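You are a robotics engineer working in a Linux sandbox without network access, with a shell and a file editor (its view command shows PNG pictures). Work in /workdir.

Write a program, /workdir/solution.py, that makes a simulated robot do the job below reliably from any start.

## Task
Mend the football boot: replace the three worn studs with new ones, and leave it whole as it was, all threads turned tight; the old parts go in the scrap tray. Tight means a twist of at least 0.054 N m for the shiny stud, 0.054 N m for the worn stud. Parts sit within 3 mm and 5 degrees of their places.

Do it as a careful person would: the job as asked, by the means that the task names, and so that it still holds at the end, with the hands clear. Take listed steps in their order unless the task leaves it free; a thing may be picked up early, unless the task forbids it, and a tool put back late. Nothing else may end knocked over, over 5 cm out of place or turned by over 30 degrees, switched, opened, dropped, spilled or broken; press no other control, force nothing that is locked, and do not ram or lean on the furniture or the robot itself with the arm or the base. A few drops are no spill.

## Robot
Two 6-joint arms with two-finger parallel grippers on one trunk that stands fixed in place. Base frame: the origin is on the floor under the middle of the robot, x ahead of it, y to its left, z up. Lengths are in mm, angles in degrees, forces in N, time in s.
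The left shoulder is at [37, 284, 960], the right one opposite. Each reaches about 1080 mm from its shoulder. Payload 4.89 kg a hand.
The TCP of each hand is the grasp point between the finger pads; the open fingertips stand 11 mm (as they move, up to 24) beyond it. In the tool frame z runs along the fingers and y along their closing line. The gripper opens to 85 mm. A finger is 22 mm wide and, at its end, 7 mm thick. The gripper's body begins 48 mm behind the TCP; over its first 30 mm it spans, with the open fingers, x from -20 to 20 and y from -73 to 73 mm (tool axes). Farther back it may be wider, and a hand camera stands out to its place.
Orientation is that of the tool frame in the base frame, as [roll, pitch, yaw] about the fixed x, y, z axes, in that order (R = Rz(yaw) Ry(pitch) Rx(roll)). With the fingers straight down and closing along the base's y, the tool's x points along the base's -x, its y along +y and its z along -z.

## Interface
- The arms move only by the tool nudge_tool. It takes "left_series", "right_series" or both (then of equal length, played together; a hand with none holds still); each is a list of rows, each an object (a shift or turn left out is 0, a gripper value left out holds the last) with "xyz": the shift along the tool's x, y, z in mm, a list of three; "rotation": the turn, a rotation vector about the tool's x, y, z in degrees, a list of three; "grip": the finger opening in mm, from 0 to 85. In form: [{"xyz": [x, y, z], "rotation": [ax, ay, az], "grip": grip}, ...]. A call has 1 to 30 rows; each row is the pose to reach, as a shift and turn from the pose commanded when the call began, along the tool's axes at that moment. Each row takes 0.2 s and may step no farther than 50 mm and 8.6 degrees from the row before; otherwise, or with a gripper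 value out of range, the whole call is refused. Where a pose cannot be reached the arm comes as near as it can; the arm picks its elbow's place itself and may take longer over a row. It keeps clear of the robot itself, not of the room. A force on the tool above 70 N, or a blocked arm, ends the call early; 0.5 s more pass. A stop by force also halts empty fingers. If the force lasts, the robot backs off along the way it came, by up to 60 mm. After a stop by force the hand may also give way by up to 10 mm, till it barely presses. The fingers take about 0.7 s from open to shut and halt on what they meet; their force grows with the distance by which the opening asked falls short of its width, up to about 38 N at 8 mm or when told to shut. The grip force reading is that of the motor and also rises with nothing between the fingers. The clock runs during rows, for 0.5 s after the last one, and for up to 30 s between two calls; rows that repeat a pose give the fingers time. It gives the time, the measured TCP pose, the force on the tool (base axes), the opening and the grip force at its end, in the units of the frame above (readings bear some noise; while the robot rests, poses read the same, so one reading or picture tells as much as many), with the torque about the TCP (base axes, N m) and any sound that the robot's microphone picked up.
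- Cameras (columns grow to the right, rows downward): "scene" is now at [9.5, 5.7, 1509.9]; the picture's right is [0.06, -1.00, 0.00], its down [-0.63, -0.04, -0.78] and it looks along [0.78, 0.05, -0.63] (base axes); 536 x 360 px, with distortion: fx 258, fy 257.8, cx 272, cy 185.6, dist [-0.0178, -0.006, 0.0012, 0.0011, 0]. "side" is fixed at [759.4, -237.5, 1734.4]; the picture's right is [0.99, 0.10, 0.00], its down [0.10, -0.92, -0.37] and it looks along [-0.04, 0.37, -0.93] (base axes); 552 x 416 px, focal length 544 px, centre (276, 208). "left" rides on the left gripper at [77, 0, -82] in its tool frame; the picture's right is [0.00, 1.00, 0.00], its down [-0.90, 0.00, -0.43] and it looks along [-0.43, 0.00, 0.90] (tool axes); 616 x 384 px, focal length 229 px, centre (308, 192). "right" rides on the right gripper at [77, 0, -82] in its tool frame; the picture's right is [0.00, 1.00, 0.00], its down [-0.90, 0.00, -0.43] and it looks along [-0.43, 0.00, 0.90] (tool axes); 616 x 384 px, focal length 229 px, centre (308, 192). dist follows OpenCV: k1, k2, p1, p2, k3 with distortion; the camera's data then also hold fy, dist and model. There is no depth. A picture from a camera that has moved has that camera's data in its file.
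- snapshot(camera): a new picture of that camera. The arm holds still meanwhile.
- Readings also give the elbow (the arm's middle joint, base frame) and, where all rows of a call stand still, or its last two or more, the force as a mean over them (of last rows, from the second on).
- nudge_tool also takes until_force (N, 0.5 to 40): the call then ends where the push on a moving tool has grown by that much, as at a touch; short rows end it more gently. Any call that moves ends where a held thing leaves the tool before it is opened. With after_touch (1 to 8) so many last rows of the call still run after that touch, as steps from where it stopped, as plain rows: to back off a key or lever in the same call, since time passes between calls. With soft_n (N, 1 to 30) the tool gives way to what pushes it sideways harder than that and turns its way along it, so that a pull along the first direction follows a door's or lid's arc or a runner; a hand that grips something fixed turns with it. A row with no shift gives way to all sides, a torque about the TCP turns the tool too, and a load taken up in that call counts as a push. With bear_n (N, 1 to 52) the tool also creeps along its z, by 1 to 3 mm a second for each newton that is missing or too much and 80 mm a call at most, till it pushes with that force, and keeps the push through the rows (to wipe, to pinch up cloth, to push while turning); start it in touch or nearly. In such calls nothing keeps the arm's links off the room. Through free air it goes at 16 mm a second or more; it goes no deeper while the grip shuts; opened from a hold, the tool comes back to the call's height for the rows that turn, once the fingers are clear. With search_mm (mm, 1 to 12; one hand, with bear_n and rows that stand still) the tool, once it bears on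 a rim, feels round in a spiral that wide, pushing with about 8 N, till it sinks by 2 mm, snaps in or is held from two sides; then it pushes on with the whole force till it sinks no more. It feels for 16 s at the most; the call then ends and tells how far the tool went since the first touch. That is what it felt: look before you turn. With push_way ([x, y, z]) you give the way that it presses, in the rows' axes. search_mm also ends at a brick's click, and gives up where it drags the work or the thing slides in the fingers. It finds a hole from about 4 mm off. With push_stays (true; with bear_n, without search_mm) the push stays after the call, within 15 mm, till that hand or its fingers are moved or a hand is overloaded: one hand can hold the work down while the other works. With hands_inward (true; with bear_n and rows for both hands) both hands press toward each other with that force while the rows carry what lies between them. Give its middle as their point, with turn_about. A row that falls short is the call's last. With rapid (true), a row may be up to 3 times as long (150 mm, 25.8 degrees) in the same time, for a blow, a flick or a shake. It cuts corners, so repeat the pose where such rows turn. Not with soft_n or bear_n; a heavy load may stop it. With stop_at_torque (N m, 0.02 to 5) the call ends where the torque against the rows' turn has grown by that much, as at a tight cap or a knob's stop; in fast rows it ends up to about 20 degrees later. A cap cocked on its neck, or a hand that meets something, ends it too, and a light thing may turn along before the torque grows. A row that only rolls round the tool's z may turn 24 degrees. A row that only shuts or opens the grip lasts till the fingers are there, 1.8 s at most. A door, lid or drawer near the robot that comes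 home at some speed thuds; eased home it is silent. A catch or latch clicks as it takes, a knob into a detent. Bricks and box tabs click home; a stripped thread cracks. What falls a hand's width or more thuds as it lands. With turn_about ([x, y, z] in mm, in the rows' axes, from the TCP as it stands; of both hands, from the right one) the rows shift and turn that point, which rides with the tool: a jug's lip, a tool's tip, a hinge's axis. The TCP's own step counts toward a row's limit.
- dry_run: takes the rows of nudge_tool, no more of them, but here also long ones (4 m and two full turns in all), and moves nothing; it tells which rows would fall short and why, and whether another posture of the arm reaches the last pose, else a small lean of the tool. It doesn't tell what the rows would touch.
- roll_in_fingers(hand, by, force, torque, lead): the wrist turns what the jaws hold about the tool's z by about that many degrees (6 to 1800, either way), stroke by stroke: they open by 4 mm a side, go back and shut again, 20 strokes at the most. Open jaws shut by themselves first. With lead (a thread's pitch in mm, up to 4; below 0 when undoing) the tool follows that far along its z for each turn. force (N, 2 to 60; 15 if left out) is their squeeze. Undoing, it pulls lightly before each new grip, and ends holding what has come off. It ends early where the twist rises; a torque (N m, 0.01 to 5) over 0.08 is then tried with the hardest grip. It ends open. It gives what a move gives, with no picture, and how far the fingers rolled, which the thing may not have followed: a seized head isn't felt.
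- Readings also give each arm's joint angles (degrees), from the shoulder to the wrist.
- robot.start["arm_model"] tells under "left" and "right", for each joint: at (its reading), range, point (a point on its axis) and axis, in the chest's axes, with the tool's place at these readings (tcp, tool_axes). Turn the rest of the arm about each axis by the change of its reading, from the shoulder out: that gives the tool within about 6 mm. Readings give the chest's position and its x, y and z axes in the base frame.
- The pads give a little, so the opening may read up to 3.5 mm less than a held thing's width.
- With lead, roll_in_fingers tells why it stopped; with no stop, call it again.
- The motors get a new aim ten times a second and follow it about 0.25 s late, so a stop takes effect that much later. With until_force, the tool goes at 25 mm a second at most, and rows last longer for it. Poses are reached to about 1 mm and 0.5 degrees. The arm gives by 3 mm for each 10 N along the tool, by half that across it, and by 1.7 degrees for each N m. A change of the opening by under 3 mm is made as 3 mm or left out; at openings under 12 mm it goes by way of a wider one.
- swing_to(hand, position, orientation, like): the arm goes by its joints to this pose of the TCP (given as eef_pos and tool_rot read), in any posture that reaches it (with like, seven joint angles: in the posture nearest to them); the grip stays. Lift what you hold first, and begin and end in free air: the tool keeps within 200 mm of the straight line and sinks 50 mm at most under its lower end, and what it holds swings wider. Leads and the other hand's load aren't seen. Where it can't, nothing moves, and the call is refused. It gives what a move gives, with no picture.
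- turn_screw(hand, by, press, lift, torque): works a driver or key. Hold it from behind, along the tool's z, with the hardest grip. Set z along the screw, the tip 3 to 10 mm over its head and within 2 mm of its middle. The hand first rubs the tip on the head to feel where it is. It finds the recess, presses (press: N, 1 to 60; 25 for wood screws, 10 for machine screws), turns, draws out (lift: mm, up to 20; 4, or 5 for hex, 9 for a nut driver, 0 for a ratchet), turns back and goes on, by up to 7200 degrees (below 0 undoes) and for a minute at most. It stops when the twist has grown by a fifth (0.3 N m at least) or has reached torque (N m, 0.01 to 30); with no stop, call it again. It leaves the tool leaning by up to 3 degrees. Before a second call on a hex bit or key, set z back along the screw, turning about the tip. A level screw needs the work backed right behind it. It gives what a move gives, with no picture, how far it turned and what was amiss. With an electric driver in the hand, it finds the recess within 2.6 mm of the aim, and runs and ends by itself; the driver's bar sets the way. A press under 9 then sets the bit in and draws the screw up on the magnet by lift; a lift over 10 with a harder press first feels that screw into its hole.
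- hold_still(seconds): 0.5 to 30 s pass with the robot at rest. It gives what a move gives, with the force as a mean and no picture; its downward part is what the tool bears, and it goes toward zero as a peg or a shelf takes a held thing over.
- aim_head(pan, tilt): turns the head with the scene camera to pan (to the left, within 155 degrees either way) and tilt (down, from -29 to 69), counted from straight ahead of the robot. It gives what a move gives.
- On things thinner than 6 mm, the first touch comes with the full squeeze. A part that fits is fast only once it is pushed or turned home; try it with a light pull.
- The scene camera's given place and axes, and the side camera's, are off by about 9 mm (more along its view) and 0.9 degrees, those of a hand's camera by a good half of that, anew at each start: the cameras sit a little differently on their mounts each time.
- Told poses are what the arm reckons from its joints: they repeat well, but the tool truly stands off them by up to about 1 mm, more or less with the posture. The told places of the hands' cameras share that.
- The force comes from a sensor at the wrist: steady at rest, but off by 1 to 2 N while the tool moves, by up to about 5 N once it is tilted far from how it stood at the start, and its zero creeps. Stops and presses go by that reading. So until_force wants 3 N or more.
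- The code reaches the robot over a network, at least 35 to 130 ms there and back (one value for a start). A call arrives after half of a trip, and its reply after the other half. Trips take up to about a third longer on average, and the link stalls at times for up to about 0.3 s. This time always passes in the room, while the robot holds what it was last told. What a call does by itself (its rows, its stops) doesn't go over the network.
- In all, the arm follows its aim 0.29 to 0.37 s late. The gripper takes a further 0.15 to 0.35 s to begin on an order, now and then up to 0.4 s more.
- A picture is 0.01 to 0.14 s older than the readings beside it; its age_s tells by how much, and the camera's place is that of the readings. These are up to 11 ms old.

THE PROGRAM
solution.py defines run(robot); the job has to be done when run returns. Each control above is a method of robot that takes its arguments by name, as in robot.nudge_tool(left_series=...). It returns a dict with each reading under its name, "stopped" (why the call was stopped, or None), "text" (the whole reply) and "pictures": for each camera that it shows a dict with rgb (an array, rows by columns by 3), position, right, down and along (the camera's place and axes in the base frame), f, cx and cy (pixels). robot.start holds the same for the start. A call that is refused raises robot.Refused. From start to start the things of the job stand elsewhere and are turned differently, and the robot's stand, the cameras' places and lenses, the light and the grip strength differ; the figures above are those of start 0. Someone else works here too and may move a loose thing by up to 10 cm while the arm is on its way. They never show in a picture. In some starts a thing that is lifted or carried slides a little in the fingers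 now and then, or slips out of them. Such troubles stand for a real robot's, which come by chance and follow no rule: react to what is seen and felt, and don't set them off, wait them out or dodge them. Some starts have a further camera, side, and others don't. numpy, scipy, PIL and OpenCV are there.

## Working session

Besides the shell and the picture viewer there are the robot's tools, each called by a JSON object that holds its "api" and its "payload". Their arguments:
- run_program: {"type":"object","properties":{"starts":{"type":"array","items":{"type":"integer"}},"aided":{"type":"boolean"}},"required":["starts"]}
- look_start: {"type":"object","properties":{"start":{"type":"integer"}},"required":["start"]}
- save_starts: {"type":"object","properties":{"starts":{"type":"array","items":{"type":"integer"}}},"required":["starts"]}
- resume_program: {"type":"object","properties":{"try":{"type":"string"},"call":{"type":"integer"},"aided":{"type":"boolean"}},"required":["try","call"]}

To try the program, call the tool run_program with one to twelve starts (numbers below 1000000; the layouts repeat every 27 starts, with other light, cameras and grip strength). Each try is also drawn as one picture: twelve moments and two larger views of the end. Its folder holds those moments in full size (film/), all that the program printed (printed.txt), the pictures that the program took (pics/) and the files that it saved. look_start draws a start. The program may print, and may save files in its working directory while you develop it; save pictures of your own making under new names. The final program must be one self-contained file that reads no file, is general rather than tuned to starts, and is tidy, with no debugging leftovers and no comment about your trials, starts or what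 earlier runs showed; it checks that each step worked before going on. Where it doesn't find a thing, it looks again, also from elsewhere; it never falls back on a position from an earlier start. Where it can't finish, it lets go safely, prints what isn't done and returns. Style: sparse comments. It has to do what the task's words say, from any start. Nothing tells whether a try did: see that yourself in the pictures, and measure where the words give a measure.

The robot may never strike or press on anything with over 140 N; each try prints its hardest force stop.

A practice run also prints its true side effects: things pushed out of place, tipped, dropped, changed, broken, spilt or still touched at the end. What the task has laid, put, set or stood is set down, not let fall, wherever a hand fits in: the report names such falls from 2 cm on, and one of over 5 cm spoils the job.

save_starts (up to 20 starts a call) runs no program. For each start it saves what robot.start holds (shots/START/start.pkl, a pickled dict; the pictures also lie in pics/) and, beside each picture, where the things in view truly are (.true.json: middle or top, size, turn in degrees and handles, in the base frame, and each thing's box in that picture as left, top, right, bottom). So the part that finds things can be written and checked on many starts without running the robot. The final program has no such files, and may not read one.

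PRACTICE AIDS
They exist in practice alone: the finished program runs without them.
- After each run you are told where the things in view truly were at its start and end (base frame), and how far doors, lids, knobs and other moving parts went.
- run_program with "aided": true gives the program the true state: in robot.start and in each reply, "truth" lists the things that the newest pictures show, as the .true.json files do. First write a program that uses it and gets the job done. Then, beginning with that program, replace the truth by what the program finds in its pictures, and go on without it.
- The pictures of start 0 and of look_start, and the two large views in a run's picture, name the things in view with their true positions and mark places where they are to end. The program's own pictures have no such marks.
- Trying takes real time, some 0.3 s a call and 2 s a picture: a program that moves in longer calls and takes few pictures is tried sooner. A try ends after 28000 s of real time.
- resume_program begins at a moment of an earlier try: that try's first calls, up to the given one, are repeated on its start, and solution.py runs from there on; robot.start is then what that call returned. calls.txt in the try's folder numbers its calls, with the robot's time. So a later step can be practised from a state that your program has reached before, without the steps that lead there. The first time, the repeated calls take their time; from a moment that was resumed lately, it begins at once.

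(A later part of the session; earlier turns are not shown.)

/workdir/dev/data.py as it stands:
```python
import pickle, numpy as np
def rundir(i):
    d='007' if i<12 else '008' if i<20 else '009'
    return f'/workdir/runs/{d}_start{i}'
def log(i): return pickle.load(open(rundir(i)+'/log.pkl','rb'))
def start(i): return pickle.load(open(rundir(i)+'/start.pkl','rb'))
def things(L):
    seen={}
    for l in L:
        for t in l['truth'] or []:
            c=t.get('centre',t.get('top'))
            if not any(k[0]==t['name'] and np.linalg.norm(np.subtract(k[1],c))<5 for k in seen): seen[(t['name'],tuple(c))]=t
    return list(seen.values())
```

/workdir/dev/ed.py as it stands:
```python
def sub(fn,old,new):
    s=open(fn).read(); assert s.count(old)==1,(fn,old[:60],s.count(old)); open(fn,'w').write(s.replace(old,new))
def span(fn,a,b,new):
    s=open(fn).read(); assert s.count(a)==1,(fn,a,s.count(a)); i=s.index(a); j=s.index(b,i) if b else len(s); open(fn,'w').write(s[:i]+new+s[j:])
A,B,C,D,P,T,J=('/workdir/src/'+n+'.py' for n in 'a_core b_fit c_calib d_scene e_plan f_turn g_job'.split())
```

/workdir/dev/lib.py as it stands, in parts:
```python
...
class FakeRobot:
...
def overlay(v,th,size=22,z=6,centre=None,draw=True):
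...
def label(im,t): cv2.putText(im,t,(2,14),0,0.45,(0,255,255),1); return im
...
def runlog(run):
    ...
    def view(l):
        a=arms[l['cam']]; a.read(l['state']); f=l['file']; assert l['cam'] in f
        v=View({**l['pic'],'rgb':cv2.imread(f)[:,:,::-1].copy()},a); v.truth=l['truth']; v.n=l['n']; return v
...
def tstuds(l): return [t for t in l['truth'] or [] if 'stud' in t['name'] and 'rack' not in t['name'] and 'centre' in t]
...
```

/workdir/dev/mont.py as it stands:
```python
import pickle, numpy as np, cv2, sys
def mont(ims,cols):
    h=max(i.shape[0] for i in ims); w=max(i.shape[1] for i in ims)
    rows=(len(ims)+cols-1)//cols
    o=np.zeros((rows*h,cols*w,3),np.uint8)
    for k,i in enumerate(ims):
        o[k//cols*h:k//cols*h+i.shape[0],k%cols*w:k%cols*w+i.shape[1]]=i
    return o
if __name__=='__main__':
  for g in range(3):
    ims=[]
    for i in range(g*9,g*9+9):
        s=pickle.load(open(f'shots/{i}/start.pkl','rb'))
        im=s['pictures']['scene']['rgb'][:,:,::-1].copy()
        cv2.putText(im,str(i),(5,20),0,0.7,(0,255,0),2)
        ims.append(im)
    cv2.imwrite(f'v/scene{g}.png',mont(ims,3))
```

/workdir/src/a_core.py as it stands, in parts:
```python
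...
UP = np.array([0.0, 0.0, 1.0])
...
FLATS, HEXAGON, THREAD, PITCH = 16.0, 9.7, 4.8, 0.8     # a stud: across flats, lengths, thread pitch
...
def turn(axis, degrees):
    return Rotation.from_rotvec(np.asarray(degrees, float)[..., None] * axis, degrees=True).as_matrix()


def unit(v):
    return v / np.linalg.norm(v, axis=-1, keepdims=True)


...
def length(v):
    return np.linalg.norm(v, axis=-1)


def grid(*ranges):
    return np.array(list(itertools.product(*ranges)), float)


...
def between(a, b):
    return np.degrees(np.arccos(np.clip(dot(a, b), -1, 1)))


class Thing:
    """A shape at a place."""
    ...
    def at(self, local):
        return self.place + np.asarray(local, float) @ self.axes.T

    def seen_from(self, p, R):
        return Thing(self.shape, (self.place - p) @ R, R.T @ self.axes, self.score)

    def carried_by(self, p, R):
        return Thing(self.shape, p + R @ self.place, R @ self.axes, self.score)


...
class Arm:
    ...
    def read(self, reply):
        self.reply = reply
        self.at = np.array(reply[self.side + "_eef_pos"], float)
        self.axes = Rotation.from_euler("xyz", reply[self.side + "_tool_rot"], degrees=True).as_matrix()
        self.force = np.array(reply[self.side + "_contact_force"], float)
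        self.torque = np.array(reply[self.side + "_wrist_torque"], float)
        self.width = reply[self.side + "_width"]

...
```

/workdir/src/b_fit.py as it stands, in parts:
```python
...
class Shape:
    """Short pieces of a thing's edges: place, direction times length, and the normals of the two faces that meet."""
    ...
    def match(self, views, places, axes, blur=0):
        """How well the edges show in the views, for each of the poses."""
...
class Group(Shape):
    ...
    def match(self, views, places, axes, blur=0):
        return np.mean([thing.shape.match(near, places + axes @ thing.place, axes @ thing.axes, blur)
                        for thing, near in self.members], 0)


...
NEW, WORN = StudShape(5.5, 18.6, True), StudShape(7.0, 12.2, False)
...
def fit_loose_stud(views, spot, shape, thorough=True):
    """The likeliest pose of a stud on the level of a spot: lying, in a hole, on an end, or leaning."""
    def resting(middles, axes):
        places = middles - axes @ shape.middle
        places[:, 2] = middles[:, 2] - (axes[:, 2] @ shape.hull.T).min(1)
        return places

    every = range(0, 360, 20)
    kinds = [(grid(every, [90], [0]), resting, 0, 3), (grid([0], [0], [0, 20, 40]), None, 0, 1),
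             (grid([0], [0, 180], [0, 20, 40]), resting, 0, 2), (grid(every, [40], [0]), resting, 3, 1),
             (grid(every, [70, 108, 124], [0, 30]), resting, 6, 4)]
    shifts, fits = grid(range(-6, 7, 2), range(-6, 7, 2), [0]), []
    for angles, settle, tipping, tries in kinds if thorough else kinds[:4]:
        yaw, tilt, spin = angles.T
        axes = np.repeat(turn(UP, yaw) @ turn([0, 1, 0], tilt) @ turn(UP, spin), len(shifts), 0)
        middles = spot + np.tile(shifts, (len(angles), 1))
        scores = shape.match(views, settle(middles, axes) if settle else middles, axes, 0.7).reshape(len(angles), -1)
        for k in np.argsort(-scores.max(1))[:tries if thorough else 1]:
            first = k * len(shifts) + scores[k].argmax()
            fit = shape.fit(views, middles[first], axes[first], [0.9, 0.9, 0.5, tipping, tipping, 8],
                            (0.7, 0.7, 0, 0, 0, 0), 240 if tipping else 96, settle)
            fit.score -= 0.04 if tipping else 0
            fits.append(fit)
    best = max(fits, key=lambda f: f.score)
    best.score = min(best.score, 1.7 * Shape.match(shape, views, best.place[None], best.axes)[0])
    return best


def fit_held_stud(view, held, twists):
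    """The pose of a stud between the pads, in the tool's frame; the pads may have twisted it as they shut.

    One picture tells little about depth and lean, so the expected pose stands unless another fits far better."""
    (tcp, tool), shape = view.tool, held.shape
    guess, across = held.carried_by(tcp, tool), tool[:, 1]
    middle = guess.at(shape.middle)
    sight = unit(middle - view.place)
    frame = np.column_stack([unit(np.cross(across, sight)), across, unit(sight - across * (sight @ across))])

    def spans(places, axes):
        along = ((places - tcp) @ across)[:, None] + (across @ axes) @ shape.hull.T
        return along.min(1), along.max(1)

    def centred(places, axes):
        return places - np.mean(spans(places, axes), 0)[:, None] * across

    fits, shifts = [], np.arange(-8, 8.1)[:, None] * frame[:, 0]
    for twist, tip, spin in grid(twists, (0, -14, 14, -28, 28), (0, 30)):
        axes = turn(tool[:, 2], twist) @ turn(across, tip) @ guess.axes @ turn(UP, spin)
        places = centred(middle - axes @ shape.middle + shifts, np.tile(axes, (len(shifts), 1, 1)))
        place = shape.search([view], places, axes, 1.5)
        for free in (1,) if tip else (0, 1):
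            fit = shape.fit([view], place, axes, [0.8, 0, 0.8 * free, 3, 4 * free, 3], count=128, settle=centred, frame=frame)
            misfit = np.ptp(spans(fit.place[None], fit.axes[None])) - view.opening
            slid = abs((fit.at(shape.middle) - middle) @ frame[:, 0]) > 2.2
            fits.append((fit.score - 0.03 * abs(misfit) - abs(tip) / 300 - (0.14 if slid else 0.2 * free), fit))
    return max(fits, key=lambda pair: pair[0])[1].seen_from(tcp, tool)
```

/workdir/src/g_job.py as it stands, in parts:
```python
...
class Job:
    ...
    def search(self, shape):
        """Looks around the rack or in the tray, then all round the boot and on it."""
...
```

```bash
cd /workdir/dev; cat t_h3.py; cat t_h4.py; cat fake.py
```

```text
from lib import *
def held():
    S=pickle.load(open('held.pkl','rb'))
    for s in S:
        v=View.__new__(View); v.__dict__.update(s['v']); v.arm=True; s['v']=v
    return S
def make(profile,hexh=HEXAGON):
    sh=copy.copy(NEW)
    hexagon=[ring(FLATS/np.sqrt(3),z,6,30) for z in (0,hexh)]
    thread=[ring(2.3,z,8) for z in (-THREAD,0)]
    pieces=prism(*hexagon,(3,3))+prism(*thread,(2,1),True,(True,False))
    rings=[np.array(ring(r,z,16)) for r,z in profile]
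    faces=[unit(np.cross(np.roll(a,-1,0)-a,b-a)) for a,b in zip(rings,rings[1:])]+[np.tile(UP,(16,1))]
    for j,(a,b) in enumerate(zip(rings,rings[1:])):
        pieces+=prism(a,b,(3 if j==0 else 1,1),True,(False,False))
        for k in range(16): pieces+=segment(b[k],b[(k+1)%16],faces[j][k],faces[j+1][k],1,SM)
    Shape.__init__(sh,pieces,sh.hidden); return sh
SM=True
if __name__=='__main__':
  S=[s for s in held() if s['shiny']]
  for name,sh in [('old',NEW)]+[(p,make(p)) for p in ([(7.6,9.7),(6.1,17.4),(4.8,18.8)],[(7.6,9.7),(6.0,17.6),(5,18.8)],[(7.5,9.7),(5.9,17.6),(4.6,19.0)],[(7.5,9.7),(5.8,18),(4.6,19.2)],[(7.4,9.7),(5.8,17.4),(4.4,18.8)],[(7.7,9.7),(5.9,17.4),(4.4,19.2)],[(7.7,9.7),(6.2,17),(5.5,18.4),(4.2,19.2)])]:
    E=[];Sc=[];Ti=[]
    for s in S:
        v=s['v']; tcp,tool=v.tool; z=s['axis']; x=unit(np.cross([0,1,0],z)) if abs(z[1])<0.5 else unit(np.cross(z,[0,0,1])); best=None
        for spin in (0,30):
            ax=tool@np.c_[x,np.cross(z,x),z]@turn(UP,spin)
            f=sh.fit([v],tcp+tool@(s['c']-7*z),ax,[1,0.6,1,3,3,5],(0.7,0.7,0,0,0,0,0,0),count=200,frame=tool)
            if not best or f.score>best.score: best=f
        c=best.at([0,0,7]); sight=unit(c-v.place); E.append((c-tcp-tool@s['c'])@sight); Sc.append(Shape.match(sh,[v],best.place[None],best.axes)[0]); Ti.append(between(best.axes[:,2],UP)-s['t']['tilt'])
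    print(name,'score %.3f along %.2f+-%.2f tilt rms %.1f'%(np.mean(Sc),np.mean(E),np.std(E),np.sqrt(np.mean(np.square(Ti)))),flush=True)
from lib import *
import lib
from t_h3 import held
S=[s for s in held() if s['shiny'] and abs(s['axis'][1])<0.1 and s['w']<19 and s['axis'][2]<-0.3]
for k,s in enumerate(S):
    t=s if s['t']['tilt']<10 else S[k+1]
    s['true']=unit(t['v'].tool[1][2]*[1,0,1]) if t['t']['tilt']<3 else unit(unit(t['v'].tool[1][2]*[1,0,1])+0*s['axis'])
rng=np.random.default_rng(1)
for D in (0,0.1,0.2,0.3):
  lib.DOUBT=D
  for slide,tipped in ((0,0),(4,0),(0,18)):
    E=[]
    for s in S:
        z=turn([0,1,0],rng.choice([-1,1])*tipped)@s['true']; x=unit(np.cross([0,1,0],z)); a=rng.uniform(0,6.28)
        h=Thing(NEW,s['c']-7*z+slide*np.array([np.cos(a),0,np.sin(a)])+rng.normal(size=3)*0.4,np.c_[x,np.cross(z,x),z])
        f,info=fit_held_stud(s['v'],h,(0,))
        end=f.at([0,0,-4.8])-(s['c']-11.8*s['true']); 
        E.append((length(end-s['true']*(end@s['true'])),between(f.axes[:,2],s['true']),info[0],f.score))
    E=np.array(E); print(D,slide,tipped,'end err',E[:,0].round(1),'tilt',E[:,1].round().astype(int),'loose',int(E[:,2].sum()),'minscore %.2f'%E[:,3].min(),flush=True)
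# offline walk through the whole job: true planners, faked senses
from lib import *
import lib, io, contextlib, traceback
class Refused(Exception): pass
class Fake:
    Refused=Refused
    def __init__(s,st):
        s.start=st; s.t=0; s.state={k:v for k,v in st.items() if k.startswith(('left_','right_'))}; s.hold=lambda side:None; s.n=0
    def reply(s): return {**s.state,'stopped':None,'time':round(s.t)}
    def hold_still(s,seconds): s.t+=seconds; return s.reply()
    def nudge_tool(s,**k):
        side='left' if 'left_series' in k else 'right'; rows=k[side+'_series']; assert 1<=len(rows)<=30
        p=np.array(s.state[side+'_eef_pos']); R=Rotation.from_euler('xyz',s.state[side+'_tool_rot'],degrees=True).as_matrix()
        x0,R0=np.zeros(3),np.eye(3)
        for r in rows:
            x=np.array(r['xyz']); Q=Rotation.from_rotvec(r['rotation'],degrees=True).as_matrix(); d=Rotation.from_matrix(R0.T@Q).as_rotvec(degrees=True)
            if length(x-x0)>50 or length(d)>(24 if length(d[:2])<0.3 else 8.6): raise Refused('step %s %s'%(x-x0,d))
            x0,R0=x,Q
            if 'grip' in r: s.state[side+'_width']=r['grip'] if r['grip']>16 else 16.0
        s.state[side+'_eef_pos']=p+R@x; s.state[side+'_tool_rot']=Rotation.from_matrix(R@Q).as_euler('xyz',degrees=True); s.t+=0.2*len(rows)+0.6
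        return s.reply()
def touch(arm,path,R):
    who=sys._getframe(1).f_code.co_name; k={'pick_up':5,'set_down':10,'start_thread':8}.get(who,0)
    arm.play([(p,R) for p in path[:len(path)-k+1 if k else None]]); return k>0
Arm.touch=touch; Arm.look=lambda arm:None
lib.holds_fast=lambda arm,u: sys._getframe(1).f_code.co_name!='undo' or sys._getframe(1).f_locals['self'].socket.turns_in>0
Strokes.tighten=lambda s: s.socket.turns_in>HOME
Strokes.twist=lambda s: 0.1 if s.socket.turns_in>HOME and s.arm.grip<16 and s.sense<0 else 0
Bench.track_boot=lambda *a:None; Bench.find_boot_again=lambda *a:None; Bench.find_box=lambda b,v,n:b.boxes[n]; Bench.find_clutter=lambda *a:None
lib.calibrate=lambda arm,v:setattr(arm,'calibrated',True)
Arm.look=lambda arm:type('V',(),{})()
Job.stud_in=lambda j,s,v:Thing(NEW,s.place,turn(UP,s.flat)); Job.look_at_held=lambda j,t=0:True
rng=np.random.default_rng(0)
def settle(stud,B):
    a=stud.axes[:,2]; m=stud.middle+np.r_[rng.normal(size=2)*3,0]
    yaw=bearing(a)+rng.normal()*12 if abs(a[2])<0.9 else rng.uniform(0,360)
    ax=turn(UP,yaw)@turn([0,1,0],40 if a[2]>0.7 else 90); p=m-ax@stud.shape.middle; p[2]=B.mat-(ax[2]@stud.shape.hull.T).min()
    s=B.lying(Thing(stud.shape,p,ax,0.95),'table',B.mat); s.real=True; return s
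def find_loose(B,views,place,radius):
    B.loose=[s if hasattr(s,'real') else settle(s,B) for s in B.loose]
    if radius==75: return [B.lying(Thing(WORN,B.boxes['tray'].at(p),np.eye(3),1),'tray',B.mat+4) for p in B.scrapped]
    return [s for s in B.loose if length(s.middle-place)<radius]
Bench.find_loose=find_loose
Job.begin=lambda j,s:print('==',j.robot.t//1,s[0].__name__,*[x.place[:2].round() for x in s[1:] if isinstance(x,Socket)])
def walk(i):
    B=load_bench('benches/%d.pkl'%i); r=Fake(data.start(i)); job=Job(r); job.bench=B
    for s in B.loose: s.real=True; s.score=0.9
    if len(B.loose)<3: print('only',len(B.loose))
    job.work()
    for a in job.arms: job.park(a)
    return job
if __name__=='__main__':
  for i in map(int,sys.argv[1:]):
    f=io.StringIO(); t0=time.time(); job=None
    with contextlib.redirect_stdout(f):
        try: job=walk(i)
        except Exception: traceback.print_exc(file=sys.stdout)
    txt=f.getvalue(); open('/tmp/fake%d.txt'%i,'w').write(txt)
    print(i,job and (job.left_to_do(),round(job.robot.t)),'supply',txt.count('supply'),re.findall(r'Trouble: (.*)|(\w*Error.*)',txt)[:6],'arms',''.join(x[0] for x in re.findall(r'strokes (\w+)',txt)),'sw',re.findall(r'strokes.*sweep (\d+)',txt),'%.0fs'%(time.time()-t0),flush=True)
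```

```bash
cd /workdir/dev; cp -r ../src ../src_v15; cat > e9.py <<'EOF'
from ed import *
span(B,'def fit_held_stud',None,'''def fit_held_stud(view, held, straight):
    """The pose of a stud between the pads, in the tool's frame; unless taken straight, they may have twisted it.

    One picture tells little about depth and lean, so the expected pose stands unless another fits far better."""
    (tcp, tool), shape = view.tool, held.shape
    guess, across = held.carried_by(tcp, tool), tool[:, 1]
    middle = guess.at(shape.middle)
    sight = unit(middle - view.place)
    frame = np.column_stack([unit(np.cross(across, sight)), across, unit(sight - across * (sight @ across))])
    twists, spins, play = range(-45, 46, 15), (0, 30), 3
    if straight:
        side = unit(np.cross(guess.axes[:, 2], across))
        guess.axes = np.column_stack([across, side, np.cross(across, side)])
        twists, spins, play = [0], [30 * (view.opening > FLATS + 1.2)], 0

    def spans(places, axes):
        along = ((places - tcp) @ across)[:, None] + (across @ axes) @ shape.hull.T
        return along.min(1), along.max(1)

    def centred(places, axes):
        return places - np.mean(spans(places, axes), 0)[:, None] * across

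    fits, shifts = [], np.arange(-8, 8.1)[:, None] * frame[:, 0]
    for twist, tip, spin in grid(twists, (0, -14, 14, -28, 28), spins):
        axes = turn(tool[:, 2], twist) @ turn(across, tip) @ guess.axes @ turn(UP, spin)
        places = centred(middle - axes @ shape.middle + shifts, np.tile(axes, (len(shifts), 1, 1)))
        place = shape.search([view], places, axes, 1.5)
        for free in (1,) if tip else (0, 1):
            fit = shape.fit([view], place, axes, [0.8, 0, 0.8 * free, play, 4 * free, play], count=128, settle=centred, frame=frame)
            misfit = np.ptp(spans(fit.place[None], fit.axes[None])) - view.opening
            slid = abs((fit.at(shape.middle) - middle) @ frame[:, 0]) > 2.2
            fits.append((fit.score - 0.03 * abs(misfit) - abs(tip) / 300 - (0.14 if slid else 0.2 * free), fit))
            if DBG: print(tip,free,'%.2f'%fit.score,((fit.at(shape.middle) - middle) @ frame).round(1),between(fit.axes[:,2],guess.axes[:,2]).round())  #D
    return max(fits, key=lambda pair: pair[0])[1].seen_from(tcp, tool)
DBG=False  #D
''')
sub(B,'''    best.score = min(best.score, 1.7 * Shape.match(shape, views, best.place[None], best.axes)[0])
''','''    scores = [[kind.match(shape, [view], best.place[None], best.axes)[0] for view in views] for kind in (StudShape, Shape)]
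    whole, edges = np.sort(scores)[:, -max(2, int(0.6 * len(views) + 0.9)):].mean(1)
    best.score = min(whole, 1.7 * edges)
''')
sub(B,'''on the level of a spot: lying, in a hole, on an end, or leaning."""''','''on the level of a spot: lying, in a hole, on an end, or leaning.

    It is scored in the views that show it best, since in others it may be hidden or mirror its surroundings."""''')
EOF
python e9.py; cat > t_h5.py <<'EOF'
from lib import *
import lib
S=[]
for k in (43,31,28,35,40,41):
    run='015_start%d'%k; L,view=runlog(run); lines=open('/workdir/runs/'+run+'/printed.txt').read().split('\n')
    held=[(j,l) for j,l in enumerate(lines) if l.startswith('   held')]
    snaps=[l for l in L if l['cam']!='scene' and l['state'][l['cam']+'_width']<25.2 and l['state'][l['cam']+'_finger_force']>10 and any(t['name'].startswith('shiny') and length(np.array(t['centre'])-l['state'][l['cam']+'_eef_pos'])<45 for t in tstuds(l))]
    assert len(snaps)==len(held),(k,len(snaps),len(held))
    for (j,line),l in zip(held,snaps):
        v=view(l); tcp,tool=v.tool
        if tcp[2]<900: continue
        a=[np.array(x.split(),float) for x in re.findall(r'\[(.*?)\]',line)]
        t=min(tstuds(l),key=lambda t:length(t['centre']-tcp)); z=tool[2]; x=unit(np.cross([0,1,0],z))
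        S.append((k,v,Thing(NEW,a[0]-a[2],np.c_[x,np.cross(z,x),z]),a,t,lines[j+2][:40]))
for k,v,g,a,t,nxt in S:
    lib.DBG=len(sys.argv)>1 and t['tilt']!=99 and abs(a[2][0])>2.5
    f=fit_held_stud(v,g,True); tcp,tool=v.tool
    e=lambda p,z:(tcp+tool@(p+7*z)-t['centre'])
    print(k,'tilt',t['tilt'],'guess',e(g.place,g.axes[:,2]).round(1),'old',e(a[0],a[1]).round(1),'%.0f'%between(tool@unit(a[1]),UP),'new',e(f.place,f.axes[:,2]).round(1),'%.0f %.2f'%(between(tool@f.axes[:,2],UP),f.score),nxt)
EOF
OMP_NUM_THREADS=1 python t_h5.py 1
```

```text
0.0 0 0.72 [-0.2 -0.4 -0. ] 0.0
0.0 1 0.91 [-0.6 -0.4  3.1] 3.0
-14.0 1 0.92 [-0.6 -0.4  3.8] 4.0
14.0 1 0.48 [-7.4 -0.4  4.8] 17.0
-28.0 1 0.68 [-2.5 -0.4  3.6] 17.0
28.0 1 0.64 [ 1.6 -0.4  1.9] 22.0
43 tilt 0 guess [-1.   0.1 -0.2] old [ 2.8 -1.  -1.3] 3 new [-1.  -0.4 -0.1] 0 0.72 insert [0. 0. 0.] True [-0.1 -0.5 -0. ] 
0.0 0 0.45 [-1.8 -0.5  0. ] 0.0
0.0 1 0.95 [-2.  -0.5  2.7] 9.0
-14.0 1 0.98 [-2.1 -0.5  4.1] 9.0
14.0 1 0.41 [-8.7 -0.5  3.6] 12.0
-28.0 1 0.73 [-2.7 -0.5  2.6] 15.0
28.0 1 0.29 [-5.9 -0.5  3.6] 33.0
43 tilt 6 guess [-0.6  0.8 -1.1] old [ 2.1  0.  -0. ] 9 new [ 2.6  0.  -0. ] 9 0.95 insert [0. 0. 0.] True [ 0.6 -0.4  0.6] 
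43 tilt 0 guess [ 0.5 -0.3 -1. ] old [ 0.6  0.  -0.6] 1 new [ 0.5  0.1 -0.6] 0 0.79 insert [0. 0. 0.] True [-0.4  0.1  0.3] 
31 tilt 1 guess [ 0.9 -0.3 -0.4] old [ 0.3 -0.9 -0.4] 1 new [ 0.3 -0.9 -0.4] 0 1.19 insert [0. 0. 0.] True [ 0.1 -0.4  0.2] 
31 tilt 1 guess [ 0.8 -0.1 -0.2] old [0.9 0.2 0.1] 0 new [0.9 0.2 0.2] 0 0.86 insert [0. 0. 0.] True [0.2 0.7 0.1] swe
31 tilt 1 guess [1.6 0.3 1.2] old [ 1.6 -0.2  1.3] 7 new [ 0.7 -0.   7.1] 16 0.63 insert [0. 0. 0.] True [ 0.7 -0.1  1.5] 
28 tilt 1 guess [1.6 0.2 0.4] old [ 1.1 -0.3 -0.2] 1 new [ 1.2 -0.2 -0.3] 0 0.91 insert [0. 0. 0.] True [ 1.1 -0.   0.4] 
28 tilt 1 guess [-0.3  0.4 -0.7] old [-0.   0.3 -0.1] 1 new [ 2.9 -0.2 -0.9] 4 1.00 insert [0. 0. 0.] True [-0.1 -0.2  0.6] 
28 tilt 0 guess [ 0.1  0.9 -0.8] old [-0.3  0.3 -0.8] 0 new [-0.2  0.3 -0.8] 0 1.29 insert [0. 0. 0.] True [-0.1  0.1  0.1] 
35 tilt 0 guess [-1.1  1.2  2.1] old [-1.2  0.4  1.1] 6 new [-0.9  0.3  1.3] 0 0.48 insert [0. 0. 0.] True [-0.5  0.1  3. ] 
35 tilt 4 guess [-0.8  0.7  0.4] old [-0.8  0.9  0.4] 1 new [-0.7  1.   0.6] 0 0.79 insert [0. 0. 0.] True [-0.2  0.1  0.3] 
35 tilt 1 guess [0.3 0.7 0.7] old [0.  1.2 0.3] 7 new [0.1 1.  0.6] 0 0.36 insert [0. 0. 0.] True [ 0.8 -0.3  0.7] 
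35 tilt 1 guess [0.2 0.6 1. ] old [0.4 0.8 1. ] 2 new [0.2 0.4 0.9] 0 1.12 insert [0. 0. 0.] True [0.4 0.2 1.3] swe
40 tilt 5 guess [-0.3 -0.1 -1.7] old [-0.7  0.1 -1.8] 0 new [-0.6  0.  -1.8] 0 1.05 insert [0. 0. 0.] True [-0.7 -0.  -0.5] 
0.0 0 0.53 [ 0.4 -0.1  0. ] 0.0
0.0 1 0.68 [-0.6 -0.1  2.7] 9.0
-14.0 1 0.68 [-0.6 -0.1  2.8] 9.0
14.0 1 0.51 [-7.8 -0.1  3.5] 13.0
-28.0 1 0.65 [-0.8 -0.1  1.9] 15.0
28.0 1 0.74 [ 2.3 -0.1 -1.1] 22.0
40 tilt 3 guess [-0.5 -0.2 -1.7] old [ 2.8 -1.  -2.5] 5 new [-0.6 -0.3 -2. ] 0 0.53 insert [0. 0. 0.] True [ 0.6 -0.1 -0. ] 
41 tilt 1 guess [-0.8 -0.2 -0.5] old [-0.1 -0.7 -0.5] 1 new [ 0.  -0.8 -0.4] 0 1.15 insert [0. 0. 0.] True [-2.3  1.4  4.7] 
41 tilt 0 guess [-0.3  0.4 -0.5] old [-0.2  0.1 -0.5] 2 new [-0.3  0.  -0.5] 0 0.59 insert [0. 0. 0.] True [-0.8 -0.3 24.9] 
41 tilt 0 guess [ 0.3  0.5 -1.5] old [ 0.3  0.1 -1.3] 3 new [ 0.1  0.  -1.7] 0 0.61 insert [0. 0. 0.] True [-0.3 -0.2 24.5] 
41 tilt 0 guess [-0.3  0.1 -0.8] old [-0.1  0.3 -0.4] 2 new [-0.2  0.2 -0.8] 0 0.75 insert [0. 0. 0.] True [0.2 0.3 0.4] swe
41 tilt 2 guess [-0.6 -0.7 -2.2] old [ 0.  -0.  -1.3] 1 new [-0.1 -0.  -1.4] 0 0.58 insert [0. 0. 0.] True [ 0.4  0.3 24.8] 
0.0 0 0.59 [-0.7  0.2  0. ] 0.0
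0.0 1 0.83 [-0.9  0.2  2.5] 7.0
-14.0 1 0.83 [-0.9  0.2  2.9] 7.0
14.0 1 0.52 [-6.7  0.2  4.5] 20.0
-28.0 1 0.69 [-2.   0.2 -0.3] 18.0
28.0 1 0.49 [-6.7  0.2  3. ] 19.0
41 tilt 4 guess [-0.8 -0.1 -1.4] old [ 2.2 -0.8 -1.2] 7 new [ 1.9 -0.8 -1.3] 7 0.83 insert [0. 0. 0.] True [ 0.2  0.3 23.6] 
41 tilt 3 guess [-0.9 -0.7 -0.2] old [-0.7  0.6 -1.4] 13 new [-0.6  1.9 -1.5] 11 0.78 Trouble: a stud slipped out of the finge
41 tilt 91 guess [-6.8 -3.4  6.2] old [ 0.1 -0.5 -1.8] 92 new [-5.   1.4  5. ] 25 0.49 set down True -0.8 [678.3 176.  765.3]
41 tilt 1 guess [-1.1 -0.6 -0.1] old [-1.2 -0.7 -0.3] 5 new [-1.  -0.5 -0. ] 0 0.55 Traceback (most recent call last):
```

```bash
cd /workdir/dev; cat >> t_h5.py <<'EOF'
ims=[]
for k,v,g,a,t,nxt in [S[j] for j in (0,1,5,7,9,11,14,16)]:
    lib.DBG=False; f=fit_held_stud(v,g,True); tcp,tool=v.tool; c=g.carried_by(tcp,tool).at(NEW.middle)
    ims+=[label(overlay(v,f.carried_by(tcp,tool),32,5,c,False),'%d w%.1f'%(k,v.opening)),label(overlay(v,f.carried_by(tcp,tool),32,5,c),'%.2f'%f.score)]
cv2.imwrite('/workdir/v/m.png',mont(ims,4))
EOF
OMP_NUM_THREADS=1 python t_h5.py >/dev/null
```

```text
(no output)
```

View /workdir/v/m.png

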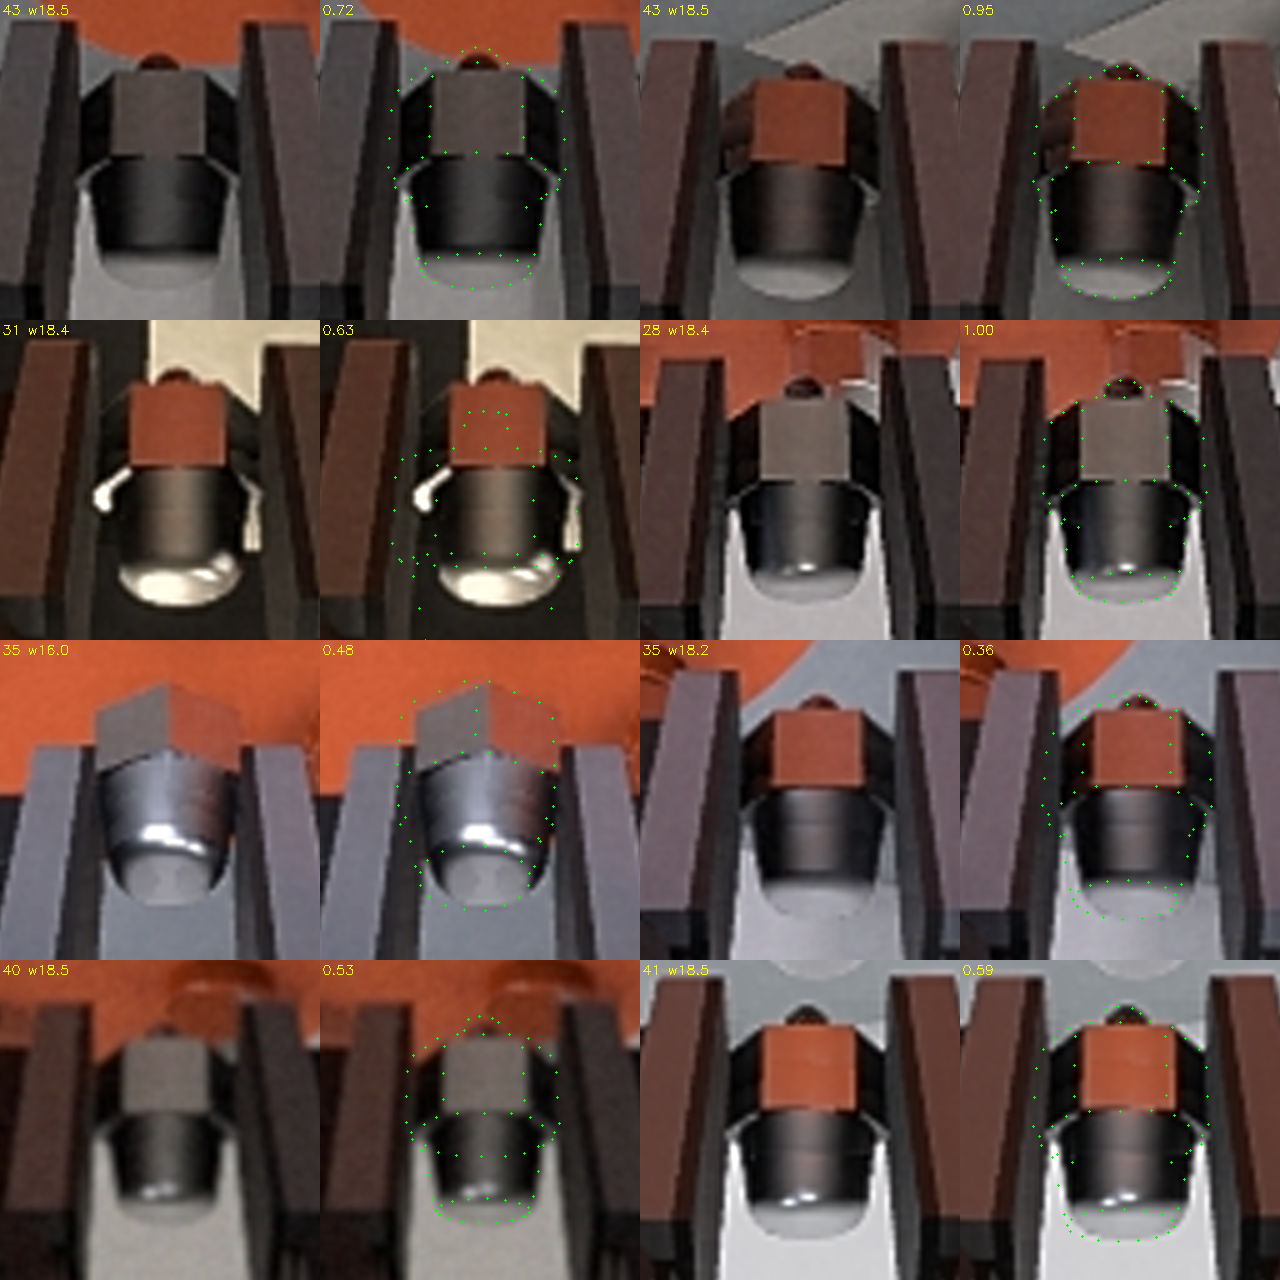

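```bash
cd /workdir/dev; cat > e10.py <<'EOF'
from ed import *
sub(B,"[0.8, 0, 0.8 * free, play, 4 * free, play], count=128, settle=centred, frame=frame)\n","[0.8, 0.4, 0.8 * free, play, 4 * free, play], count=160, frame=frame)\n            fit.place = centred(fit.place[None], fit.axes[None])[0]\n")
EOF
python e10.py; sed -i 's/^ims=\[\]/sys.exit()\nims=[]/' t_h5.py; sed -i "s/lib.DBG=len(sys.argv)>1.*/lib.DBG=len(sys.argv)>1/" t_h5.py; OMP_NUM_THREADS=1 python t_h5.py 1 | awk '/tilt/{print s; s=""; print substr($0,1,110); next} {gsub(/ +/," "); gsub(/\.0 /," "); s=s " | " $0}'
```

```text
 | 0 0 0.77 [-0.1 -0.4 0. ] 0.0 | 0 1 1.01 [-0.6 -0.4 4.1] 4.0 | -14 1 0.98 [-0.6 -0.4 3.3] 3.0 | 14 1 0.60 [-7.4 -0.4 -1.1] 17.0 | -28 1 0.71 [-2.6 -0.4 4.3] 18.0 | 28 1 0.72 [ 1.5 -0.4 3.3] 22.0
43 tilt 0 guess [-1.   0.1 -0.2] old [ 2.8 -1.  -1.3] 3 new [ 3.  -1.  -1.2] 4 1.01 insert [0. 0. 0.] True [-0
 | 0 0 0.49 [-1.4 -0.5 -0. ] 0.0 | 0 1 0.93 [-1.9 -0.5 1.8] 8.0 | -14 1 0.99 [-2. -0.5 3.6] 9.0 | 14 1 0.68 [-8.7 -0.5 3.1] 12.0 | -28 1 0.75 [-2.6 -0.5 3.1] 15.0 | 28 1 0.57 [-5.8 -0.5 -1.1] 31.0
43 tilt 6 guess [-0.6  0.8 -1.1] old [ 2.1  0.  -0. ] 9 new [ 3.5 -0.  -0.3] 9 0.99 insert [0. 0. 0.] True [ 0
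 | 0 0 0.80 [-0.5 0.4 -0. ] 0.0 | 0 1 0.97 [-0.7 0.4 2.2] 4.0 | -14 1 0.98 [-0.7 0.4 3.1] 4.0 | 14 1 0.80 [-0.4 0.4 -0.5] 1.0 | -28 1 0.79 [-1.4 0.4 3. ] 10.0 | 28 1 0.70 [1.2 0.4 0.8] 22.0
43 tilt 0 guess [ 0.5 -0.3 -1. ] old [ 0.6  0.  -0.6] 1 new [ 0.5  0.1 -0.6] 0 0.80 insert [0. 0. 0.] True [-0
 | 0 0 1.19 [-0.4 -0.8 0. ] 0.0 | 0 1 1.21 [-0.4 -0.8 -0.4] 1.0 | -14 1 1.13 [-0.6 -0.8 1.4] 3.0 | 14 1 1.19 [-0.3 -0.8 -0.8] 3.0 | -28 1 0.63 [-4.2 -0.8 -0.5] 24.0 | 28 1 0.71 [-0.1 -0.8 -1.5] 19.0
31 tilt 1 guess [ 0.9 -0.3 -0.4] old [ 0.3 -0.9 -0.4] 1 new [ 0.3 -0.9 -0.4] 0 1.19 insert [0. 0. 0.] True [ 0
 | 0 0 0.87 [-0.5 0.3 0. ] 0.0 | 0 1 0.96 [-0.7 0.3 1.7] 2.0 | -14 1 0.90 [-0.8 0.3 2.7] 4.0 | 14 1 0.88 [-0.5 0.3 0.5] 0.0 | -28 1 0.66 [-1.5 0.3 0.9] 26.0 | 28 1 0.52 [-6.6 0.3 -3.4] 25.0
31 tilt 1 guess [ 0.8 -0.1 -0.2] old [0.9 0.2 0.1] 0 new [0.9 0.2 0.2] 0 0.87 insert [0. 0. 0.] True [0.2 0.7 
 | 0 0 0.77 [-0.1 0.3 -0. ] 0.0 | 0 1 0.90 [-0.3 0.3 2.4] 1.0 | -14 1 0.88 [-0.5 0.3 2.7] 5.0 | 14 1 0.65 [-6.2 0.3 1.9] 17.0 | -28 1 0.65 [-0.8 0.3 3.6] 21.0 | 28 1 0.57 [-5.8 0.3 2.4] 26.0
31 tilt 1 guess [1.6 0.3 1.2] old [ 1.6 -0.2  1.3] 7 new [1.6 0.  1.3] 1 0.77 insert [0. 0. 0.] True [ 0.7 -0.
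 | 0 0 0.92 [ 0.7 -0.5 0. ] 0.0 | 0 1 1.10 [ 0.6 -0.5 2.9] 3.0 | -14 1 1.10 [ 0.6 -0.5 3. ] 3.0 | 14 1 0.68 [-6.1 -0.5 0.8] 19.0 | -28 1 0.82 [ 0.4 -0.5 3.4] 18.0 | 28 1 0.56 [-7.3 -0.5 2.5] 30.0
28 tilt 1 guess [1.6 0.2 0.4] old [ 1.1 -0.3 -0.2] 1 new [ 1.2 -0.2 -0.3] 0 0.92 insert [0. 0. 0.] True [ 1.1 
 | 0 0 0.78 [-0.8 0. 0. ] 0.0 | 0 1 0.99 [-0.8 0. 3. ] 4.0 | -14 1 0.99 [-0.8 0. 3.5] 5.0 | 14 1 0.82 [1. 0. 0.3] 17.0 | -28 1 0.82 [-2.2 0. 4.1] 17.0 | 28 1 0.82 [ 1. 0. -0.4] 17.0
28 tilt 1 guess [-0.3  0.4 -0.7] old [-0.   0.3 -0.1] 1 new [ 2.9 -0.2 -0.9] 4 0.99 insert [0. 0. 0.] True [-0
 | 0 0 1.29 [-0.4 -0.6 -0. ] 0.0 | 0 1 1.29 [-0.5 -0.6 -0.4] 2.0 | -14 1 1.29 [-0.5 -0.6 -0.2] 2.0 | 14 1 1.17 [-0.2 -0.6 1.6] 5.0 | -28 1 0.87 [-0.9 -0.6 1.1] 14.0 | 28 1 0.83 [-0. -0.6 0. ] 13.0
28 tilt 0 guess [ 0.1  0.9 -0.8] old [-0.3  0.3 -0.8] 0 new [-0.2  0.3 -0.8] 0 1.29 insert [0. 0. 0.] True [-0
 | 0 0 0.72 [ 1.3 -0.7 0. ] 0.0 | 0 1 0.82 [ 1.2 -0.7 2.3] 1.0 | -14 1 0.80 [ 1.1 -0.7 1.9] 3.0 | 14 1 0.49 [-6.3 -0.7 -3.9] 11.0 | -28 1 0.57 [ 5.4 -0.7 2.3] 24.0 | 28 1 0.65 [-2. -0.7 -0.5] 41.0
35 tilt 0 guess [-1.1  1.2  2.1] old [-1.2  0.4  1.1] 6 new [-1.   0.2  1.1] 0 0.72 insert [0. 0. 0.] True [-0
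 | 0 0 0.79 [-0.2 0.2 0. ] 0.0 | 0 1 0.89 [-0.5 0.2 2.8] 3.0 | -14 1 0.90 [-0.5 0.2 1.8] 7.0 | 14 1 0.81 [-0.2 0.2 1.8] 6.0 | -28 1 0.72 [-1.8 0.2 3.1] 21.0 | 28 1 0.54 [-3.7 0.2 3.3] 39.0
35 tilt 4 guess [-0.8  0.7  0.4] old [-0.8  0.9  0.4] 1 new [-0.7  1.   0.6] 0 0.79 insert [0. 0. 0.] True [-0
 | 0 0 0.82 [-0.3 0.4 0. ] 0.0 | 0 1 0.92 [-0.1 0.4 2.7] 2.0 | -14 1 0.90 [-0.2 0.4 1.5] 2.0 | 14 1 0.63 [-6.4 0.4 1.7] 21.0 | -28 1 0.55 [-2.8 0.4 2. ] 23.0 | 28 1 0.63 [-6.3 0.4 1. ] 21.0
35 tilt 1 guess [0.3 0.7 0.7] old [0.  1.2 0.3] 7 new [0.3 1.1 1. ] 0 0.82 insert [0. 0. 0.] True [ 0.8 -0.3  
 | 0 0 1.13 [-0.2 0.1 0. ] 0.0 | 0 1 1.29 [-0.2 0.1 0.6] 3.0 | -14 1 1.29 [-0.2 0.1 0.5] 3.0 | 14 1 1.15 [0.1 0.1 0.7] 1.0 | -28 1 0.92 [-1.5 0.1 2.4] 17.0 | 28 1 1.00 [-0.1 0.1 -0.2] 12.0
35 tilt 1 guess [0.2 0.6 1. ] old [0.4 0.8 1. ] 2 new [0.2 0.4 0.9] 0 1.13 insert [0. 0. 0.] True [0.4 0.2 1.3
 | 0 0 1.05 [-0.4 0.1 0. ] 0.0 | 0 1 1.21 [-0.2 0.1 0.6] 3.0 | -14 1 0.80 [-1.3 0.1 2.4] 4.0 | 14 1 1.19 [-0.2 0.1 -0.6] 4.0 | -28 1 0.73 [-2.1 0.1 5. ] 21.0 | 28 1 0.70 [ 3.2 0.1 -0.1] 21.0
40 tilt 5 guess [-0.3 -0.1 -1.7] old [-0.7  0.1 -1.8] 0 new [-0.6  0.  -1.8] 0 1.05 insert [0. 0. 0.] True [-0
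 | 0 0 0.55 [ 0.3 -0.1 0. ] 0.0 | 0 1 0.69 [-0.3 -0.1 1.4] 6.0 | -14 1 0.70 [-0.3 -0.1 3.5] 10.0 | 14 1 0.58 [-6.5 -0.1 -0.6] 19.0 | -28 1 0.68 [-0.6 -0.1 3.5] 15.0 | 28 1 0.79 [ 2.4 -0.1 1.4] 21.0
40 tilt 3 guess [-0.5 -0.2 -1.7] old [ 2.8 -1.  -2.5] 5 new [-0.2 -0.4 -4.3] 21 0.79 insert [0. 0. 0.] True [ 
 | 0 0 1.27 [1. 0.1 0. ] 0.0 | 0 1 1.40 [0.8 0.1 2. ] 3.0 | -14 1 1.40 [0.8 0.1 1.7] 3.0 | 14 1 1.24 [ 1.1 0.1 -0.3] 0.0 | -28 1 0.69 [-0.6 0.1 3.1] 21.0 | 28 1 0.69 [5.8 0.1 0.5] 24.0
41 tilt 1 guess [-0.8 -0.2 -0.5] old [-0.1 -0.7 -0.5] 1 new [ 0.1 -0.8 -0.4] 0 1.27 insert [0. 0. 0.] True [-2
 | 0 0 0.77 [-0.1 -0.3 0. ] 0.0 | 0 1 0.95 [-0.1 -0.3 3.4] 2.0 | -14 1 0.96 [-0. -0.3 3.6] 2.0 | 14 1 0.67 [-6.7 -0.3 2. ] 22.0 | -28 1 0.67 [-1. -0.3 0.7] 33.0 | 28 1 0.60 [-6.4 -0.3 -0.5] 22.0
41 tilt 0 guess [-0.3  0.4 -0.5] old [-0.2  0.1 -0.5] 2 new [-0.3  0.  -0.4] 0 0.77 insert [0. 0. 0.] True [-0
 | 0 0 0.84 [ 0.1 -0.5 0. ] 0.0 | 0 1 0.98 [ 0.1 -0.5 3.1] 0.0 | -14 1 0.98 [ 0.1 -0.5 3.2] 2.0 | 14 1 0.66 [-6.4 -0.5 1.6] 20.0 | -28 1 0.90 [-0.2 -0.5 4.3] 11.0 | 28 1 0.67 [-6.3 -0.5 2.1] 21.0
41 tilt 0 guess [ 0.3  0.5 -1.5] old [ 0.3  0.1 -1.3] 3 new [ 0.2  0.  -1.6] 0 0.84 insert [0. 0. 0.] True [-0
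 | 0 0 0.80 [-0.1 0.1 0. ] 0.0 | 0 1 0.95 [-0.2 0.1 2.6] 4.0 | -14 1 0.97 [-0.3 0.1 3.5] 6.0 | 14 1 0.74 [1.7 0.1 0.5] 21.0 | -28 1 0.84 [-0.8 0.1 3.5] 11.0 | 28 1 0.74 [1.7 0.1 0.1] 21.0
41 tilt 0 guess [-0.3  0.1 -0.8] old [-0.1  0.3 -0.4] 2 new [-0.2  0.2 -0.8] 0 0.80 insert [0. 0. 0.] True [0.
 | 0 0 0.72 [-0.9 0.8 0. ] 0.0 | 0 1 0.93 [-0.9 0.8 2.8] 3.0 | -14 1 0.98 [-0.9 0.8 3.7] 8.0 | 14 1 0.67 [-7.3 0.8 3.8] 21.0 | -28 1 0.76 [-2.1 0.8 3.3] 17.0 | 28 1 0.64 [-6.9 0.8 -2.6] 20.0
41 tilt 2 guess [-0.6 -0.7 -2.2] old [ 0.  -0.  -1.3] 1 new [ 3.4 -1.1 -2.5] 8 0.98 insert [0. 0. 0.] True [ 0
 | 0 0 0.60 [-0.6 0.2 0. ] 0.0 | 0 1 0.96 [-0.9 0.2 2.8] 7.0 | -14 1 0.98 [-0.9 0.2 3.6] 7.0 | 14 1 0.66 [-6.9 0.2 -2.3] 19.0 | -28 1 0.81 [-1.7 0.2 3. ] 16.0 | 28 1 0.67 [-6.8 0.2 -3.8] 20.0
41 tilt 4 guess [-0.8 -0.1 -1.4] old [ 2.2 -0.8 -1.2] 7 new [ 2.2 -0.9 -1.4] 7 0.96 insert [0. 0. 0.] True [ 0
 | 0 0 0.56 [-0.2 -0.4 -0. ] 0.0 | 0 1 0.95 [ 0.7 -0.4 3.7] 10.0 | -14 1 0.53 [-2.5 -0.4 -2.4] 17.0 | 14 1 0.90 [ 0.9 -0.4 1.6] 13.0 | -28 1 0.57 [-1.9 -0.4 5.4] 21.0 | 28 1 0.80 [ 1.3 -0.4 0.6] 16.0
41 tilt 3 guess [-0.9 -0.7 -0.2] old [-0.7  0.6 -1.4] 13 new [-0.7  2.7 -1.6] 10 0.95 Trouble: a stud slipped 
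 | 0 0 0.33 [4.1 5.1 0. ] 0.0 | 0 1 0.41 [ 4.2 5.1 -1.3] 7.0 | -14 1 0.51 [0.9 5.1 1.5] 25.0 | 14 1 0.42 [ 4.4 5.1 -1.5] 8.0 | -28 1 0.51 [0.8 5.1 1. ] 26.0 | 28 1 0.32 [7.4 5.1 0.6] 19.0
41 tilt 91 guess [-6.8 -3.4  6.2] old [ 0.1 -0.5 -1.8] 92 new [-4.7  1.3  4.6] 25 0.51 set down True -0.8 [678
 | 0 0 0.64 [-0.1 -0.1 0. ] 0.0 | 0 1 0.75 [ 0.2 -0.1 2.4] 4.0 | -14 1 0.75 [-0.3 -0.1 3.4] 9.0 | 14 1 0.58 [-5.8 -0.1 -3. ] 22.0 | -28 1 0.70 [-1.5 -0.1 2.9] 17.0 | 28 1 0.58 [-5.8 -0.1 -2.8] 22.0
41 tilt 1 guess [-1.1 -0.6 -0.1] old [-1.2 -0.7 -0.3] 5 new [-1.  -0.5 -0. ] 0 0.64 Traceback (most recent cal
```

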